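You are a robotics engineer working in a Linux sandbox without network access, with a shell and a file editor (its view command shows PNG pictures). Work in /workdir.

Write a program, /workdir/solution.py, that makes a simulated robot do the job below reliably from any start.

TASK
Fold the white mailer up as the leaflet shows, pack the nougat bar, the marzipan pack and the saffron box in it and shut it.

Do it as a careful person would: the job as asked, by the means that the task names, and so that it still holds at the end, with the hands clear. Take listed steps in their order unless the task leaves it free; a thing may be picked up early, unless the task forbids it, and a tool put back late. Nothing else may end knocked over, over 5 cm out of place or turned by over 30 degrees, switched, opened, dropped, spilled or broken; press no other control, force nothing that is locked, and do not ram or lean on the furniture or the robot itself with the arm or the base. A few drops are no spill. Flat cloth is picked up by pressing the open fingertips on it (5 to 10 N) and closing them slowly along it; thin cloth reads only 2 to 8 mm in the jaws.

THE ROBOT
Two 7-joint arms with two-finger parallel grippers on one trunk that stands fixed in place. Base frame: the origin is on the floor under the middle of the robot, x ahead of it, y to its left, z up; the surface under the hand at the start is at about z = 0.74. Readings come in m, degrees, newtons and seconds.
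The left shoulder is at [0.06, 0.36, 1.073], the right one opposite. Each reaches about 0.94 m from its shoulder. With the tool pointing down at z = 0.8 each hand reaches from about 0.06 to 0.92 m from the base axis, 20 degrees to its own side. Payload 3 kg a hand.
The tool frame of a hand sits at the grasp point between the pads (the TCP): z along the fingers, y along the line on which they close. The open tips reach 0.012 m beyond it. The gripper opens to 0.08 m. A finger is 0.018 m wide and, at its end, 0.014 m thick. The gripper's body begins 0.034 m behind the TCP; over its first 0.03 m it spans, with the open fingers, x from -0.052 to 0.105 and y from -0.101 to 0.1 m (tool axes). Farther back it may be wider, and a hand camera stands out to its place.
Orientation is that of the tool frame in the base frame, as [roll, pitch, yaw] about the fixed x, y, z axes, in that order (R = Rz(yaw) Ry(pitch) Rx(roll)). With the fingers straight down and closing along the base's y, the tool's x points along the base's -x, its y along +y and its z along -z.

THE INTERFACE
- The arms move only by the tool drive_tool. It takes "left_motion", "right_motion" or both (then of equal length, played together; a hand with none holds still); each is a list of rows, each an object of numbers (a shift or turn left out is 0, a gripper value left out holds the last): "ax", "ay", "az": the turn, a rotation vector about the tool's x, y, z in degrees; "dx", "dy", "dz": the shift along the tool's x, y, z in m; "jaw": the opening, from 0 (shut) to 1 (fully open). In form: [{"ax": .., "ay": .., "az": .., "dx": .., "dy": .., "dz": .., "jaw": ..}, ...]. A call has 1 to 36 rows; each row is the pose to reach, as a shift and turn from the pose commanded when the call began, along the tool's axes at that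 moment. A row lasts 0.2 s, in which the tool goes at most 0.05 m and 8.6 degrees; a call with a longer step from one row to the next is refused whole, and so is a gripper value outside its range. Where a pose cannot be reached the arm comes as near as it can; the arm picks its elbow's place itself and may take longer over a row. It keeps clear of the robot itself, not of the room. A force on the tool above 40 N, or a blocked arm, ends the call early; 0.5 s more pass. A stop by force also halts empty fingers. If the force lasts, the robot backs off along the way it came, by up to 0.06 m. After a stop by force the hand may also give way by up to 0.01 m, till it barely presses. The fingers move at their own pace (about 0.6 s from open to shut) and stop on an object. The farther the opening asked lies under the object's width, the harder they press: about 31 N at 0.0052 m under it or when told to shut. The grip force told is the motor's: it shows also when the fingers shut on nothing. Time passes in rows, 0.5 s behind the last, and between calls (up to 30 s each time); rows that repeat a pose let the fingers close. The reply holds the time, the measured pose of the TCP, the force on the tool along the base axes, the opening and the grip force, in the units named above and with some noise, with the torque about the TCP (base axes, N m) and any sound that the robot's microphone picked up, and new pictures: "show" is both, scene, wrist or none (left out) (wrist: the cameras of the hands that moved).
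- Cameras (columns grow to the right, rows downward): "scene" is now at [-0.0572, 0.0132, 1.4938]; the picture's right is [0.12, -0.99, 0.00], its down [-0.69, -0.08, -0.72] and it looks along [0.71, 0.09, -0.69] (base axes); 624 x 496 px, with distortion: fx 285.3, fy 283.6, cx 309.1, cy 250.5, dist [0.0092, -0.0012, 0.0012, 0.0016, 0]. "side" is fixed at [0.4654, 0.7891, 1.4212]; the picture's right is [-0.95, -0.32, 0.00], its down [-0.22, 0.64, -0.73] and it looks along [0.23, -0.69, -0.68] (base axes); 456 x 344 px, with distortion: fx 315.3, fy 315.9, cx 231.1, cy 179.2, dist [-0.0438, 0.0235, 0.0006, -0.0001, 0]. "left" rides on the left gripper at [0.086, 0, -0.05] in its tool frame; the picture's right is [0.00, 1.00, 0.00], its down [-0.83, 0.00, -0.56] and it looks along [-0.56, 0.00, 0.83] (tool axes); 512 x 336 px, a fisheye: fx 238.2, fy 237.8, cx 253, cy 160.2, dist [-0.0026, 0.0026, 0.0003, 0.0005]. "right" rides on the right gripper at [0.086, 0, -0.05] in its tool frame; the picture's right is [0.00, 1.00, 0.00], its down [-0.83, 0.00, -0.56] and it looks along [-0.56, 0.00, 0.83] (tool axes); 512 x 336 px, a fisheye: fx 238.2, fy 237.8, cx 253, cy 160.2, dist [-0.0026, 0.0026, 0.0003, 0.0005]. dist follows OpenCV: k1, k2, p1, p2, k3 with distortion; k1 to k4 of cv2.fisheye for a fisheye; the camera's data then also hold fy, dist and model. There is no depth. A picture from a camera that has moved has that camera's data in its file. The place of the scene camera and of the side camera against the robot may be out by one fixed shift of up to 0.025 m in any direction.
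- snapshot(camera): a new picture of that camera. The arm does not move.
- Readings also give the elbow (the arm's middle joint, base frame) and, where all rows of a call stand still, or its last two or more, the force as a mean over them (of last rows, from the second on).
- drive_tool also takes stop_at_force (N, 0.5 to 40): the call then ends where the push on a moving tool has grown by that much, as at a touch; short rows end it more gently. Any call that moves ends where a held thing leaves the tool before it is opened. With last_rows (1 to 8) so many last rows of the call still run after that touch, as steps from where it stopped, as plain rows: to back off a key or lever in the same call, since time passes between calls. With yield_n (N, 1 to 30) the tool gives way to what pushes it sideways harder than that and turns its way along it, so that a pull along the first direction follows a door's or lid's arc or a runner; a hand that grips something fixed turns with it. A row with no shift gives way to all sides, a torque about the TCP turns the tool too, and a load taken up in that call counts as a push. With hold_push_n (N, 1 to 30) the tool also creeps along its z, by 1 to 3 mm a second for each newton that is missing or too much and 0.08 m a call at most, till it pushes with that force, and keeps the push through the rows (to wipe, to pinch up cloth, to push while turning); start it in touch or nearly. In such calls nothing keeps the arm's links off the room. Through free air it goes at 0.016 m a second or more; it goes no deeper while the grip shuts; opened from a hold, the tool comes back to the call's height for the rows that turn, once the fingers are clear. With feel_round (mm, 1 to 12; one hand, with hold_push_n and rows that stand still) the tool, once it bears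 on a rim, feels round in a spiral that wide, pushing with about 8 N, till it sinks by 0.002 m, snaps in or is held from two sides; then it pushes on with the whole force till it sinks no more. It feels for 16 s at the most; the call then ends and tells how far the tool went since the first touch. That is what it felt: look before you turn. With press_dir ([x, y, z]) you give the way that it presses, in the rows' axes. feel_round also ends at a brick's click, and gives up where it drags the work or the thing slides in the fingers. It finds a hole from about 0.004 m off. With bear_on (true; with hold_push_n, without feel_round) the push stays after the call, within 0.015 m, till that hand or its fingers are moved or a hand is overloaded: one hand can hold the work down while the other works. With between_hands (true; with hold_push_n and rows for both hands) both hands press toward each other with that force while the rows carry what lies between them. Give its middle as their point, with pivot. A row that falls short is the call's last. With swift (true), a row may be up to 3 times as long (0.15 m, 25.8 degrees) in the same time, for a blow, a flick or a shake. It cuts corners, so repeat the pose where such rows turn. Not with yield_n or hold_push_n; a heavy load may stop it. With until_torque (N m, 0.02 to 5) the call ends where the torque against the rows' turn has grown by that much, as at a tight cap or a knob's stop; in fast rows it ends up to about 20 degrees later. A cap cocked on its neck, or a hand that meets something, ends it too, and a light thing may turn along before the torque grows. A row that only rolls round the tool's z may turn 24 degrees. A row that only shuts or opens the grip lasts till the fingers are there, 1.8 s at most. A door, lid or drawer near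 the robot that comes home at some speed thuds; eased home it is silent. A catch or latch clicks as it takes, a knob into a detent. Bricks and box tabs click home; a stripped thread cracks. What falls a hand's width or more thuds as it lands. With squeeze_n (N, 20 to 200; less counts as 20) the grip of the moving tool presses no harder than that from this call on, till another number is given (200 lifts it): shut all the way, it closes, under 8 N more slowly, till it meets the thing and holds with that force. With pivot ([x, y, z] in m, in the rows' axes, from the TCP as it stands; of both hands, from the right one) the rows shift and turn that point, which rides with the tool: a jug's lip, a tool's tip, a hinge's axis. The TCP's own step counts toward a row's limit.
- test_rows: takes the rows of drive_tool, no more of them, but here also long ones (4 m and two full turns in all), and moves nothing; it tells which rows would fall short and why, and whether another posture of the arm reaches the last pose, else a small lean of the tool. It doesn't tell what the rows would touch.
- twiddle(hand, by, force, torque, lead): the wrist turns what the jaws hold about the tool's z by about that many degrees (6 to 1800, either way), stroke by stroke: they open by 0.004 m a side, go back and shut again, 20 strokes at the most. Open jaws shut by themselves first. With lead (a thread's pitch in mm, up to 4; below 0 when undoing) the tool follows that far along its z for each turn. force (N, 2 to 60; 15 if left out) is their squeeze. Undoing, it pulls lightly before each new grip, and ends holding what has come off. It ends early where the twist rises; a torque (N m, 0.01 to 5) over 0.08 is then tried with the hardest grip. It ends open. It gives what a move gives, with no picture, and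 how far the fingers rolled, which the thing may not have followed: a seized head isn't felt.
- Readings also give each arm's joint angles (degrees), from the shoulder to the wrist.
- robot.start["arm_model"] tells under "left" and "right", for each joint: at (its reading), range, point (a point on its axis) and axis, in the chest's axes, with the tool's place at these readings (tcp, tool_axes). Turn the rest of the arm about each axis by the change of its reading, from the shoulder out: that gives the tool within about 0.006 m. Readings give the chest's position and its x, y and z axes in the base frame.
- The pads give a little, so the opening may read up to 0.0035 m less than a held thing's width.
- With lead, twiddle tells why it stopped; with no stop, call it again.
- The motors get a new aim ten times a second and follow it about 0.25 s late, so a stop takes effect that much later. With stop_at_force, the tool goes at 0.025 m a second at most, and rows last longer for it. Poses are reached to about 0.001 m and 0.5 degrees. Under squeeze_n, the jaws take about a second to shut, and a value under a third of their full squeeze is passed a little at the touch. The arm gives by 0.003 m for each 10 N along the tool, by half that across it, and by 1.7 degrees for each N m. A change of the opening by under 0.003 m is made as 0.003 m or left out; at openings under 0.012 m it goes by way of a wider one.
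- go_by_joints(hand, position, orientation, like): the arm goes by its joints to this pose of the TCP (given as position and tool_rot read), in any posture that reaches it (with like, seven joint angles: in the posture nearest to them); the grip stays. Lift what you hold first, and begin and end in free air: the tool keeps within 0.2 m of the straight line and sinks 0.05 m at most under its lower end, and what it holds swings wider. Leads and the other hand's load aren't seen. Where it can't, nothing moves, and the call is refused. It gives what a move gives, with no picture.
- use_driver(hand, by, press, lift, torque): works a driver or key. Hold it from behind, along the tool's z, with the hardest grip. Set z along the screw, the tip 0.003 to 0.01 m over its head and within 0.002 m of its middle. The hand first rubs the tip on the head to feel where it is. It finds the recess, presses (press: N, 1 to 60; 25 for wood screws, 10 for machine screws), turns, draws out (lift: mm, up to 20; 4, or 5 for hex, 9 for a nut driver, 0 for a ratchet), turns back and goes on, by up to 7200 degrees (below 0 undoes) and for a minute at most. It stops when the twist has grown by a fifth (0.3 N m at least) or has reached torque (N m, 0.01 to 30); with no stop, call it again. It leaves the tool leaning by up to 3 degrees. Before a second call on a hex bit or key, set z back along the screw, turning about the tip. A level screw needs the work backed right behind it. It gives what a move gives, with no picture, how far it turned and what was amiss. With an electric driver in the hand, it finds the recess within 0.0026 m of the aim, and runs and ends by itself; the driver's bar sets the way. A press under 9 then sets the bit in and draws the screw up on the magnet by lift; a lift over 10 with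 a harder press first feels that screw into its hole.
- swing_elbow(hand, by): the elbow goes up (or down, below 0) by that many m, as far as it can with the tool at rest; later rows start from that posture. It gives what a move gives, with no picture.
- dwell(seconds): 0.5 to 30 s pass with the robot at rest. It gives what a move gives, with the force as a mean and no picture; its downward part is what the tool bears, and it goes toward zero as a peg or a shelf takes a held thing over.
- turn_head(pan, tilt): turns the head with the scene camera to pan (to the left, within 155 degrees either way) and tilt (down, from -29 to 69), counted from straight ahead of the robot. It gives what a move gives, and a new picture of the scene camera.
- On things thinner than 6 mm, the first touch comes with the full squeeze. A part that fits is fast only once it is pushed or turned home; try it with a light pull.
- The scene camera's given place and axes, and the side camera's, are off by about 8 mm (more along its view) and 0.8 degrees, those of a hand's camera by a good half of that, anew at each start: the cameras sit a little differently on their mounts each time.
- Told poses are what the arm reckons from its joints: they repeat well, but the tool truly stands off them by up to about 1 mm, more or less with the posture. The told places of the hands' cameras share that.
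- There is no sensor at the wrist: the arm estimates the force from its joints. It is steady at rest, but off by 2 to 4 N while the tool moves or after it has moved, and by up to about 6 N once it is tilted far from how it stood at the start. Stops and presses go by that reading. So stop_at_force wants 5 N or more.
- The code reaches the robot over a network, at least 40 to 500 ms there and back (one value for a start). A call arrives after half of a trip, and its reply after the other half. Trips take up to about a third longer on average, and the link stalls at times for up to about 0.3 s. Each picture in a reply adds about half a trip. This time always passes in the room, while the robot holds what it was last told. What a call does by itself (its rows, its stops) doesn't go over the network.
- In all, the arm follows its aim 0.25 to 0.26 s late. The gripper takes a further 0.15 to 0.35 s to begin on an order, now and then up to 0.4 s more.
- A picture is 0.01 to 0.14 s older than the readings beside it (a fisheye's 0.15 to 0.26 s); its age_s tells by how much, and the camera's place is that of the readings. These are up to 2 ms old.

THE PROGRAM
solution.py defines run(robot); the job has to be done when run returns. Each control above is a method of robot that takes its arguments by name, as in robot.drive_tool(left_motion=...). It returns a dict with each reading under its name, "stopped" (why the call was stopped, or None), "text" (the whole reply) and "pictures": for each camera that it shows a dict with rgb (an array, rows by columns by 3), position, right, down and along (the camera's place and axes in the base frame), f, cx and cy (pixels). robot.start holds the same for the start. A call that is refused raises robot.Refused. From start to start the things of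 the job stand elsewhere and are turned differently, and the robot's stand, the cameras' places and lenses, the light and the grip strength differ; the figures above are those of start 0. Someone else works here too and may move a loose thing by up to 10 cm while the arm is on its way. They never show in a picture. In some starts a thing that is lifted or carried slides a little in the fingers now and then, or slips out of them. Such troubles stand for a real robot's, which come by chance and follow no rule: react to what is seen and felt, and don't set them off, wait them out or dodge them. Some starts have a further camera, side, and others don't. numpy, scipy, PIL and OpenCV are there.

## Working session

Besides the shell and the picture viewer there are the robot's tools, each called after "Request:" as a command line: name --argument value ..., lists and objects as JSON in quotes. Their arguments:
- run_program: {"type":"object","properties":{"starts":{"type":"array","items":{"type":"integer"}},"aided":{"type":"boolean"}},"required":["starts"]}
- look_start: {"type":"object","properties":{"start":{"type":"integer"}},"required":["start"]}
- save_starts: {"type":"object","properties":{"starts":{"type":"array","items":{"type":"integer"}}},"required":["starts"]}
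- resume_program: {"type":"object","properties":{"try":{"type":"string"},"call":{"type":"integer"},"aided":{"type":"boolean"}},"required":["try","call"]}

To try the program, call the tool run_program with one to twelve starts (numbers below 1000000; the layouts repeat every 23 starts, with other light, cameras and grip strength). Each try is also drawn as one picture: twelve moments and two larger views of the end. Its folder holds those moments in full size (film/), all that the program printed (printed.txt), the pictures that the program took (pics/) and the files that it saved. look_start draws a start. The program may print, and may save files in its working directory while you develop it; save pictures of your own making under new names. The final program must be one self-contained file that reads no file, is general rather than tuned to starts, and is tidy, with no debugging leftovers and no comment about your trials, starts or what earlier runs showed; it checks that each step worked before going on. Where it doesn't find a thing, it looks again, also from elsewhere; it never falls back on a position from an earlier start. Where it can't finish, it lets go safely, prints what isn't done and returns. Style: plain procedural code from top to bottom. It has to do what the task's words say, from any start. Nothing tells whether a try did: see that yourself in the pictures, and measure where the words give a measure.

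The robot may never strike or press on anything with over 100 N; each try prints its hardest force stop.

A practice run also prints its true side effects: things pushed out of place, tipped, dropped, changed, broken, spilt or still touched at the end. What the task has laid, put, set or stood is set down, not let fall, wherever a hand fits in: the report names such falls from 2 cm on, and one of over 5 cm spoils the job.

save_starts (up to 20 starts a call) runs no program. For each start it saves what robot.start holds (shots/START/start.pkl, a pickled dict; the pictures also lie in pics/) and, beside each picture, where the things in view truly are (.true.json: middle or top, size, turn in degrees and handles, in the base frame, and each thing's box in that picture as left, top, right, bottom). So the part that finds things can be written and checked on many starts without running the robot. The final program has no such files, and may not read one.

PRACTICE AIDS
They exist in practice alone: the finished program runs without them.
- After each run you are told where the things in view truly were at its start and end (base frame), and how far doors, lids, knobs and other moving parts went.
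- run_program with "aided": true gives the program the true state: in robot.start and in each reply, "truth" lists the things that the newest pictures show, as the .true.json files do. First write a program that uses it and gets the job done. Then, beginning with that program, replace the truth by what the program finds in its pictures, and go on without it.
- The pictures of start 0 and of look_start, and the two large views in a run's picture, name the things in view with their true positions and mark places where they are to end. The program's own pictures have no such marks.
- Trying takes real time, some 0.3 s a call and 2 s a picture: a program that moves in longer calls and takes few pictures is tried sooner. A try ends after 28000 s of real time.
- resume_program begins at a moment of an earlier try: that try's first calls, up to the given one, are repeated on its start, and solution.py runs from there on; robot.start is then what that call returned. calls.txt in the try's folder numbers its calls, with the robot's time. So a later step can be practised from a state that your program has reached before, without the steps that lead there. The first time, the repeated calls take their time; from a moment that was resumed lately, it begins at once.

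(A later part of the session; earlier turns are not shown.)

```bash
cd /workdir && cat steps.py
```

```text
# ---------------------------------------------------------------- surveying

def survey():
    """Find the flat blank from three sides with each hand, which also calibrates their cameras, and map the table."""
    for aside in (0, 90, -90):
        S.update(mounts={}, angles=dict(FLAT), to_bare=np.ones(GRID.shape[:2]))
        views = []
        for x, y, camera, lean in ((500, 0, 180, 0), (600, 40, 100, 15), (650, -20, 15, 0)):
            swing({'left': tool((x, aside + 360 + y, TABLE + 290), camera, lean, camera),
                   'right': tool((x, aside - 100 - y, TABLE + 290), -camera, lean, -camera)}, jaw={'left': 0, 'right': 0})
            views += [picture('left'), picture('right')]
        if find_flat_blank(views) > 1.1 and fit_mailer(views, calibrate=True) > 0.8:
            S['box'], S['angles'] = level(S['box'][:2, 3], heading(S['box'])), dict(FLAT)
            map_table(views + [picture(hand, S['robot'].start['pictures'][hand]) for hand in HANDS.values()])
            return
    raise Trouble('the flat mailer was not found')


def locate(*hands, ranges=None):
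    """Look at the box from where the hands are; failing that, with the first of them from above."""
    if look(*hands, ranges=ranges):
        return
    hand = hands[0]
    start = S[hand]
    for u, v in ((0, 0), (60, -60), (-60, -60)):
        swing({hand: tool(apply(S['box'], (u, v, 260)) + 70 * start[:3, 0] * (1, 1, 0), heading(start))}, 260)
        if look(hand, ranges=ranges):
            return swing({hand: start}, 260)
    raise Trouble('the mailer is not where it should be')


def take_hold(hand, hold):
    """Grasp a wall; hold is the hand's pose while the box stands level."""
    for _ in range(3):
        rocked = crease('floor', S['angles']['floor']) @ hold
        swing({hand: S['box'] @ rocked @ shift(0, 0, -60)}, 125, jaw={hand: 34})
        if not work({hand: rocked}, stop_at_force=12):
            grip(hand, 0, squeeze_n=200)
            if 1.2 < opening(hand) < 12:
                return
        let_go(hand, 100)
        locate(hand, ranges={'floor': (0, 27)})
    raise Trouble('a wall could not be grasped')


def slide(hand, goal):
    """Slide the box by the wall that the hand holds, round what stands in the way."""
    S['place'] = goal
    for _ in range(5):
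        hold, start = local(hand), S['box']
        if apart(start, goal) < 25:
            return
        angle = (heading(goal) - heading(start) + 120) % 360 - 120
        count = int(max(abs(angle) / 15, np.linalg.norm(goal[:2, 3] - start[:2, 3]) / 60)) + 1
        way = []
        for t in np.arange(1, count) / count:
            yaw = heading(start) + t * angle
            way.append(best_place((*(start[:2, 3] * (1 - t) + goal[:2, 3] * t), yaw), [yaw], [{hand: [hold]}],
                                  shape(S['angles']), [(0, 0)], reach=96))
        move({hand: [above(place, 2) @ hold for place in [start] + way + [goal]] + [goal @ hold]}, step=25, twist=6, watch=True)
        reached = S[hand] @ inv(hold)
        S['box'] = level(reached[:2, 3], heading(reached))
        if opening(hand) < 1.2:
            let_go(hand, 100)
            locate(hand, ranges={'floor': (0, 27), 'front': (40, 92)})
            take_hold(hand, crease('front', S['angles']['front'] - 90) @ hold)
            work({hand: hold}, step=5)
            S['angles'].update(floor=0, front=89)
    raise Trouble('the mailer could not be moved')


# ---------------------------------------------------------------- the front wall

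def pinch(u, skew=0, camera=0, v=-98.5):
    """A hand that pinches the front wall from its free edge, in flat coordinates."""
    return shift(u, v, CARD / 2) @ turn(Z, skew) @ tool((0, 0, 0), camera, 90, -90)


def front_hold(grasp, angle=90, roll=0, lift=0):
    """The hand on the raised front wall; the box may be rolled onto a side crease."""
    return shift(0, 0, lift) @ turn(Y, roll, (np.sign(roll) * 98.2, 0, 0)) @ crease('front', angle) @ grasp


def front_grasp():
    """Where the right hand has the upright front wall now."""
    return inv(front_hold(np.eye(4))) @ local('right')


def at_edge(side, u, v, z, lean=2.9, width=60, depth=0):
    """The pad of the outer finger is at the blank's front edge."""
    return tool((u, v, z), 90 - 90 * side, lean, -90, (0, side * width / 2, -depth))


def on_lid(u, lean, toward, v=170):
    """Shut fingers on the lid. A hand that leans far has its camera on top."""
    return tool((u, v, 3), toward + 180 * (lean > 20), lean, toward)


def plan_scoop():
    """How far to push the blank back first, which hand takes its edge and where, and how the other holds the lid."""
    pushes = np.arange(0, 121, 30)
    places = np.array([S['box'] @ shift(0, push) for push in pushes])
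    to_push = (pushes > 0) * (1 + trouble_at(places, [], shape({}), [(0, 0)])) + pushes / 100
    options = []
    for side, u, lean, toward in product(HANDS, (-70, -40, 40, 70), (18, 35), (0, 25, 50, 90)):
        holder = on_lid(np.clip(u, -40, 40), lean, 90 + side * toward)
        holding = {HANDS[-side]: [holder]}
        scooping = {HANDS[side]: [at_edge(side, u, -150, 0), at_edge(side, u, -135, 9.5, 30, 80), at_edge(side, u, -78, 104),
                                  at_edge(side, u, -51, 138, 38, 0, 20), front_hold(pinch(u, 0, 90 - 90 * side), 55)]}
        gaps = arm_gaps(places, holding | scooping)
        costs = (trouble_at(places, [holding, scooping], np.zeros((1, 3)), [(u, -135), (u, 170)])
                 + lack(gaps, 190, 50) + lack(gaps, 110, 4) + to_push)
        options.append((costs.min() + (side < 0) + (abs(u) + lean) / 300, pushes[costs.argmin()], side, u, holder))
    return min(options, key=lambda option: option[0])[1:]


def push_blank(side, distance):
    """Push the flat blank toward its lid, with the finger's pad beside the notch."""
    hand = HANDS[side]
    work({hand: [at_edge(side, 17, -131, 60), at_edge(side, 17, -131, 8)]})
    work({hand: at_edge(side, 17, -131, 1.3)}, step=4)
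    work({hand: at_edge(side, 17, distance - 123.5, 1.3)}, step=6)
    work({hand: at_edge(side, 17, distance - 130, 1.3)}, step=4)
    work({hand: at_edge(side, 17, distance - 133, 120)})
    S['box'] = S['box'] @ shift(0, distance)


def scoop(side, u, holder):
    """With the lid held down, lift the front edge by the pad, then go under it and pinch it."""
    def edge(*values):
        return at_edge(side, u, *values)

    def arc(angle, push=7.5):
        radius = 180 - push - 2 * (angle / 37) ** 2
        return edge(56.5 - radius * cos(angle), radius * sin(angle))

    hand, other = HANDS[side], HANDS[-side]
    if arm_gaps(S['box'][None], {hand: [arc(38)], other: [holder]})[0] < 230:
        elbow_out(other)
    work({hand: edge(-133, 10), other: above(holder, 37)})
    work({hand: [edge(-133, -0.3), edge(-121.5, -0.3)], other: above(holder, 9)}, step=3.5)
    bear_on(other, 16)
    work({hand: [edge(-121.5, -2.5), edge(-116, -2.5)]}, step=1.5)
    work({hand: [arc(angle) for angle in np.r_[np.arange(-0.3, 10, 0.7), np.arange(11, 39, 1.3)]]})
    work({hand: [arc(38, -12), edge(-150, 90)]})
    work({hand: edge(-135, 40, 30, 80)}, jaw={hand: 80})
    work({hand: edge(-135, 9.5, 30, 80)}, step=10)
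    work({hand: edge(-106, 9.5, 30, 80)}, stop_at_force=6)
    work({hand: edge(-51, 138, 38, 0, 20)}, step=8)
    grip(hand, 0, squeeze_n=40)
    lift_off(other, 110)
    park(other)
    travel(other, S[other])
    return holds_card(hand)


def take_blank():
    """Pick up the front wall, and by it bring the blank to where there is room."""
    for _ in range(6):
        push, side, u, holder = plan_scoop()
        hand, other, expected = HANDS[side], HANDS[-side], S['box']
        swing({other: expected @ above(holder, 170), hand: expected @ at_edge(side, u, -133, 130)}, jaw={other: 0, hand: 60})
        if not look(hand, other):
            survey()
        elif np.linalg.norm(S['box'][:2, 3] - expected[:2, 3]) > 15:
            continue
        elif push:
            push_blank(side, push)
        elif scoop(side, u, holder):
            grasp = pinch(u, 0, 90 - 90 * side)
            work({hand: [front_hold(grasp, 60, lift=15)] + [front_hold(grasp, angle, lift=-1) for angle in range(60, 91, 5)]},
                 step=6)
            S['angles'].update(floor=3, front=86, back=10)
            slide(hand, first_place())
            return let_go(hand, 90)
        else:
            lift_off(hand, 60)
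    raise Trouble('the front wall could not be picked up')


def on_front(v, z):
    """The lower edge of the outer finger's pad."""
    return tool((40, v, z), 0, contact=(0, 17, 0))


def fold_front():
    """Press the front wall far over, so that it springs back to upright, and pinch it near its right end."""
    S['angles'].update(floor=8, front=50, back=9)
    over_front = tool((60, -90, 130), 0)
    swing({'left': S['box'] @ above(LID_HOLD, 150), 'right': S['box'] @ over_front}, jaw={'left': 0, 'right': 46})
    locate('right', 'left', ranges={'front': (35, 70)})
    work({'left': above(LID_HOLD, 37)})
    work({'left': above(LID_HOLD, 9)}, step=10)
    bear_on('left', 24)
    way = [on_front(v, z) for v, z in ((-72, 60), (-39, 56), (-12, 55))]
    for height in (22, 19, 16, 14):
        edge = apply(panel_frames(np.eye(4), S['angles'])['front'], (0, -123.5, 0))[1]
        work({'right': [on_front(edge - 15, 100), on_front(edge - 15, 62)]}, step=15)
        work({'right': way}, jaw={'right': 34}, step=8)
        if work({'right': [on_front(-3, height)] * 3}, step=2, stop_at_force=35):
            bear_on('left', 24)
        deepest = measured('right')
        work({'right': way[::-1] + [on_front(-72, 95)]}, step=8)
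        work({'right': over_front})
        S['angles'].update({'floor': 5, 'front': 86, 'back': 5, ('front ear', -1): -15, ('front ear', 1): -15})
        locate('right')
        _, v, z = apply(inv(S['box']) @ deepest, (0, 17, 0))
        if np.degrees(np.arctan2(z - CARD / 2, -56.5 - v)) > 151.3:
            break
    else:
        raise Trouble('the front wall does not fold')
    S['angles'].update(floor=5, front=89)
    take_hold('right', front_hold(CORNER[1], 89))
    lift_off('left', 110)
    work({'right': front_hold(CORNER[1], lift=-1)}, step=5)
    S['angles'].update(floor=0, front=89, back=4)


LID_HOLD = on_lid(30, 18, 90, 195)
CORNER = {1: pinch(68, 15), -1: pinch(-62, -22, 180, -100)}


# ---------------------------------------------------------------- the back wall

def under_wing(out, z):
    return tool((-105 - 0.707 * out, 191.5 + 0.707 * out, z), -135, 30, 135, (0, 40, 0))


def left_wing_hold(pitch, back, lid):
    return (turn(X, pitch, (0, -56.5, 1.5)) @ crease('back', back) @ crease('lid', lid) @ shift(-105, 193, 1.5)
            @ tool((0, 0, 0), -135, 90, 135))


BACK_FOLD = [(22, 18, 3), (0, 60, -10), (0, 105, -55), (0, 135, -88), (0, 70, -43)]
OPEN_BACK = {'front': 90, 'back': 52, 'lid': -38}


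def first_place():
    scenes = [{'right': [on_front(-3, 22)], 'left': [LID_HOLD]},
              {'right': [front_hold(CORNER[1])], 'left': [under_wing(55, 11)] + [left_wing_hold(*stage) for stage in BACK_FOLD]}]
    return best_place((570, 80, -20), range(-60, 41, 10), scenes, shape({'front': 90}), [(0, -40), (40, 0), (20, 170)])


def fold_back():
    """Pinch the lid's left wing and fold the back wall over with it."""
    if apart(S['box'], S['place']) > 50:
        park('left')
        slide('right', S['place'])
    for _ in range(3):
        swing({'left': S['box'] @ under_wing(55, 110)}, jaw={'left': 80})
        look('left', 'right')
        grasp = front_grasp()
        work({'left': under_wing(55, 25), 'right': front_hold(grasp, 85, roll=10)})
        work({'left': [under_wing(55, 11), under_wing(22, 11)]}, step=6)
        work({'right': front_hold(grasp, 85)}, twist=4)
        work({'left': left_wing_hold(*BACK_FOLD[0])}, step=10, twist=4)
        grip('left', 0, squeeze_n=40)
        if holds_card('left'):
            work({'left': [left_wing_hold(*stage) for stage in route(BACK_FOLD, 5)]}, step=15, twist=5)
        folded = holds_card('left')
        let_go('left', 130)
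        work({'right': front_hold(grasp)})
        if folded:
            return S['angles'].update(OPEN_BACK)
    raise Trouble('the back wall could not be folded by the wing')


# ---------------------------------------------------------------- the left side

def left_pad(out, v, z, camera, lean=0):
    """The inner face of the open outer finger; camera is 0 outward and 90 toward the front."""
    return tool((-out, v, z), 180 + camera, lean, 180, (0, 40, 0))


def left_tips(out, v, z=34, lean=0, camera=0):
    return tool((-out, v, z), 180 + camera, lean, 90)


LEFT_BACK_EAR = [left_pad(*point) for point in (
    (175, 108, 29, 45, 18), (136, 104, 29, 45, 18), (134, 68, 30, 45, 15), (124, 42, 32, 55, 8), (108, 28, 32, 75, 3),
    (92, 26, 32, 90), (70, 33, 32, 90))]
LEFT_FRONT_EAR = [left_tips(*point) for point in (
    (128, -106, 34, 12), (135, -80, 34, 8), (133, -45, 34, 4), (112, -28), (88, -22), (68, -26))]


def second_place():
    scenes = [{'right': [front_hold(CORNER[1])], 'left': LEFT_BACK_EAR[::2] + LEFT_FRONT_EAR[::2]}]
    return best_place((620, 90, -75), range(-105, -44, 10), scenes, shape(OPEN_BACK), [(-110, -30), (-110, 30), (20, 0)])


def ears_in(hand, side):
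    ears = [('front ear', side), ('back ear', side)]
    S['angles'].update(dict.fromkeys(ears, 80))
    locate(hand, ranges=dict.fromkeys(ears, (-24, 90)))
    return min(S['angles'][ear] for ear in ears) > 40


def fold_left_ears():
    slide('right', second_place())
    for _ in range(3):
        swing({'left': S['box'] @ left_pad(185, 108, 150, 45, 18)}, 150, jaw={'left': 80})
        look('left', 'right')
        work({'left': left_pad(175, 108, 45, 45, 18)})
        work({'left': LEFT_BACK_EAR}, step=8, twist=6)
        work({'left': [left_pad(120, 20, 32, 90), left_pad(125, 10, 90, 90)]}, step=12)
        grip('left', 0)
        work({'left': [left_tips(135, -50, 100, 6, 50), left_tips(128, -106, 90, 12)]})
        work({'left': LEFT_FRONT_EAR}, step=8)
        work({'left': [left_tips(70, -18), left_tips(70, -15, 90)]}, step=10)
        work({'left': left_tips(130, 0, 170)})
        if ears_in('left', -1):
            return park('left')
    raise Trouble('the left ears do not stay in')


def prebend_left():
    """Roll the box onto its left wall, which then stays far enough up for a finger to go under it."""
    slide('right', third_place())
    look('left', 'right')
    work({'right': [front_hold(front_grasp(), roll=-angle) for angle in route([0, 60, 0], 5)]})
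    S['angles']['outer', -1] = 20


FLAP_GRASP = shift(45, 268, 1.5) @ tool((0, 0, 0), 170, 90, 80)
FLAP_FOLD = [(89, -14, 3), (89, -50, 10), (89, -105, 58), (89, -112, 108), (89, -55, 55)]


def flap_hold(back, lid, flap=0, grasp=FLAP_GRASP):
    return crease('back', back) @ crease('lid', lid) @ crease('flap', flap) @ grasp


def under_flap(out, below, angles):
    place = apply(panel_frames(np.eye(4), angles)['flap'], (45 + 0.17 * out, 268 + out, 0))
    return tool(place - below * Z, 170, 30, 80, (0, 40, 0))


def under_side(side, angle, lean=20, extra=0):
    return tool((side * (98.2 + 138 * cos(angle) + extra), -5, 1.5 + 138 * sin(angle)), 270, lean, 90 - 90 * side,
                (0, side * 14, -18))


def astride_side(side, z, lean=0, out=95):
    return tool((side * out, -5, z), 270, lean, 90 - 90 * side)


def third_place():
    scenes = [{'right': [front_hold(CORNER[1]), under_side(-1, 17, extra=25), under_side(-1, 55)],
               'left': [under_flap(65, 20, OPEN_BACK), flap_hold(72, -27)]},
              {'right': [astride_side(-1, 25)], 'left': [flap_hold(*stage) for stage in FLAP_FOLD]},
              {'right': [front_hold(CORNER[1], roll=-angle) for angle in (30, 60)]}]
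    return best_place((565, 30, -15), range(-35, 46, 10), scenes, shape(OPEN_BACK), [(-118, 0), (60, 0)])


def take_flap():
    """Pinch the flap, so that the lid steers the back wall. The right hand keeps the box in its place."""
    box = S['box']
    for _ in range(3):
        swing({'left': box @ under_flap(65, -90, OPEN_BACK)}, 220, jaw={'left': 80})
        look('left', 'right', ranges={'lid': (-55, -20)})
        S['box'] = box
        work({'left': [under_flap(65, 20, S['angles']), under_flap(3, 20, S['angles'])]}, step=15)
        work({'left': flap_hold(72, -27)}, step=10, twist=4)
        grip('left', 0, squeeze_n=200)
        if holds_card('left'):
            return S['angles'].update(back=72, lid=-27)
        let_go('left', 70)
    raise Trouble('the flap could not be grasped')


def raise_side(hand, side, start):
    work({hand: [under_side(side, angle) for angle in np.linspace(start, 55, 8)]
          + [under_side(side, angle, 15) for angle in np.linspace(60, 90, 6)]}, step=10)


def roll_in(hand, side):
    """Sweep the inner wall over the ears with the inner finger, and squeeze and press it until its tabs click."""
    def over(out, z, lean=15):
        return tool((side * out, -5, z), 270, lean, 90 - 90 * side, (0, side * 36, 0))

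    S['clicks'] = 0
    work({hand: over(107, 118)}, jaw={hand: 58})
    work({hand: [over(95 + 50 * cos(angle), 71 + 50 * sin(angle)) for angle in range(105, 181, 15)]}, step=10)
    work({hand: [over(54, 50, 8), over(56, 29, 0)]}, step=8)
    work({hand: astride_side(side, 29, out=92)}, jaw={hand: 30}, step=2, squeeze_n=200)
    for width, depth in ((10.5, 14), (10.5, 10), (8.5, 8), (10.5, 5), (8.5, 5), (9.5, 5), (8.5, 5)):
        work({hand: [astride_side(side, 29)] * 3}, jaw={hand: width})
        if opening(hand) > 11.8:
            work({hand: [astride_side(side, 30, 7), astride_side(side, 29)]}, twist=2)
        if opening(hand) < 11.8:
            work({hand: astride_side(side, depth)}, step=1.2, stop_at_force=34)
            if S['clicks']:
                S['angles'].update({(name, side): 90 for name in ('front ear', 'back ear', 'outer', 'top', 'inner')})
                work({hand: astride_side(side, 28)}, jaw={hand: 25})
                work({hand: astride_side(side, 24)}, step=1.5)
                return grip(hand, 0)
        work({hand: astride_side(side, 29)}, jaw={hand: 24})
    raise Trouble('the tabs of the %s wall did not click in' % HANDS[side])


def leave_side(hand):
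    """Let go of a side wall, pressing its tabs fully home on the way."""
    grip(hand, 24)
    bear_on(hand, 22)
    back_off(hand, 110)


def close_left_side():
    """The left hand holds the back wall upright by the flap while the right one rolls the side in."""
    prebend_left()
    take_flap()
    let_go('right', 50)
    swing({'right': S['box'] @ above(under_side(-1, 17, extra=25), 80)}, jaw={'right': 0})
    overhangs = least('to_edge', S['box'][None], [(-195, -5, 0)])[0] < 0
    start = -4 if overhangs else 14
    grasp = inv(flap_hold(72, -27, 0, np.eye(4))) @ local('left')
    work({'right': [under_side(-1, start, extra=25), under_side(-1, start)]}, step=10)
    raise_side('right', -1, start)
    work({'left': [flap_hold(*stage, 0, grasp) for stage in legs((72, -27), (92, -12), 3)]}, step=10)
    roll_in('right', -1)
    S['box'] = S['box'] @ shift(0, -8)  # the hand at the flap pushes the box ahead a little
    S['angles'].update(front=90, back=90, lid=-13)
    look('right', 'left')
    fold_flap()


def fold_flap():
    grasp = inv(flap_hold(*FLAP_FOLD[0], np.eye(4))) @ local('left')
    work({'left': [flap_hold(*stage, grasp) for stage in route(FLAP_FOLD, 5)]}, step=15, twist=5)
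    if not holds_card('left'):
        raise Trouble('the flap slipped from the fingers')
    let_go('left', 70)
    S['angles'].update(lid=-55, flap=52)
    look('left', ranges={'lid': (-80, -20)})
    park('left')


# ---------------------------------------------------------------- the right side

def right_tips(u, v, z=42, lean=10, forward=0):
    return shift(u, v, z) @ turn(X, forward) @ tool((0, 0, 0), 270, lean, 0)


RIGHT_BACK_EAR = [right_tips(*point) for point in (
    (195, 76, 44, 20, 12), (137, 74, 44, 20, 12), (136, 45, 42, 15, 8), (124, 26, 42, 10, 3), (102, 16), (80, 18), (68, 32), (68, 43))]
RIGHT_FRONT_EAR = [right_tips(*point) for point in (
    (135, -95), (140, -60), (134, -40), (122, -25), (102, -16), (80, -18), (68, -32), (68, -43))]


def fourth_place():
    scenes = [{'right': [astride_side(-1, 24), front_hold(CORNER[-1], roll=-10)]},
              {'right': [front_hold(CORNER[-1])],
               'left': RIGHT_BACK_EAR[::3] + RIGHT_FRONT_EAR[::3] + [under_side(1, 21, extra=25), under_side(1, 55), astride_side(1, 24)]}]
    return best_place((580, 150, 100), range(70, 141, 10), scenes, shape(S['angles']), [(-98, 0), (95, 0)])


def fold_right_ears():
    slide('right', fourth_place())
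    leave_side('right')
    locate('right', ranges={'lid': (-80, -20)})
    take_hold('right', front_hold(CORNER[-1], 88))
    slide('right', S['place'])
    travel('left', S['box'] @ right_tips(200, 0, 200, 20))
    grip('left', 0)
    look('left')
    for _ in range(3):
        work({'left': [right_tips(200, 76, 130, 20, 12), RIGHT_BACK_EAR[0]]})
        work({'left': RIGHT_BACK_EAR}, step=8)
        work({'left': [right_tips(68, 15), right_tips(68, 0, 85), right_tips(135, -95, 85)]}, step=15)
        work({'left': RIGHT_FRONT_EAR}, step=8)
        work({'left': [right_tips(68, -15), right_tips(68, -10, 100), right_tips(170, -10, 150)]}, step=15)
        if ears_in('left', 1):
            return
    raise Trouble('the right ears do not stay in')


def close_right_side():
    grasp = front_grasp()
    work({'left': above(under_side(1, 21, extra=25), 80)})
    work({'right': front_hold(grasp, roll=-10)}, twist=3)
    work({'left': [under_side(1, 21, extra=25), under_side(1, 21)]}, step=10)
    work({'right': front_hold(grasp)}, twist=3)
    raise_side('left', 1, 21)
    roll_in('left', 1)
    let_go('right', 60)
    move({'right': shift(0, -150, 60) @ S['right']})
    park('right')
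```

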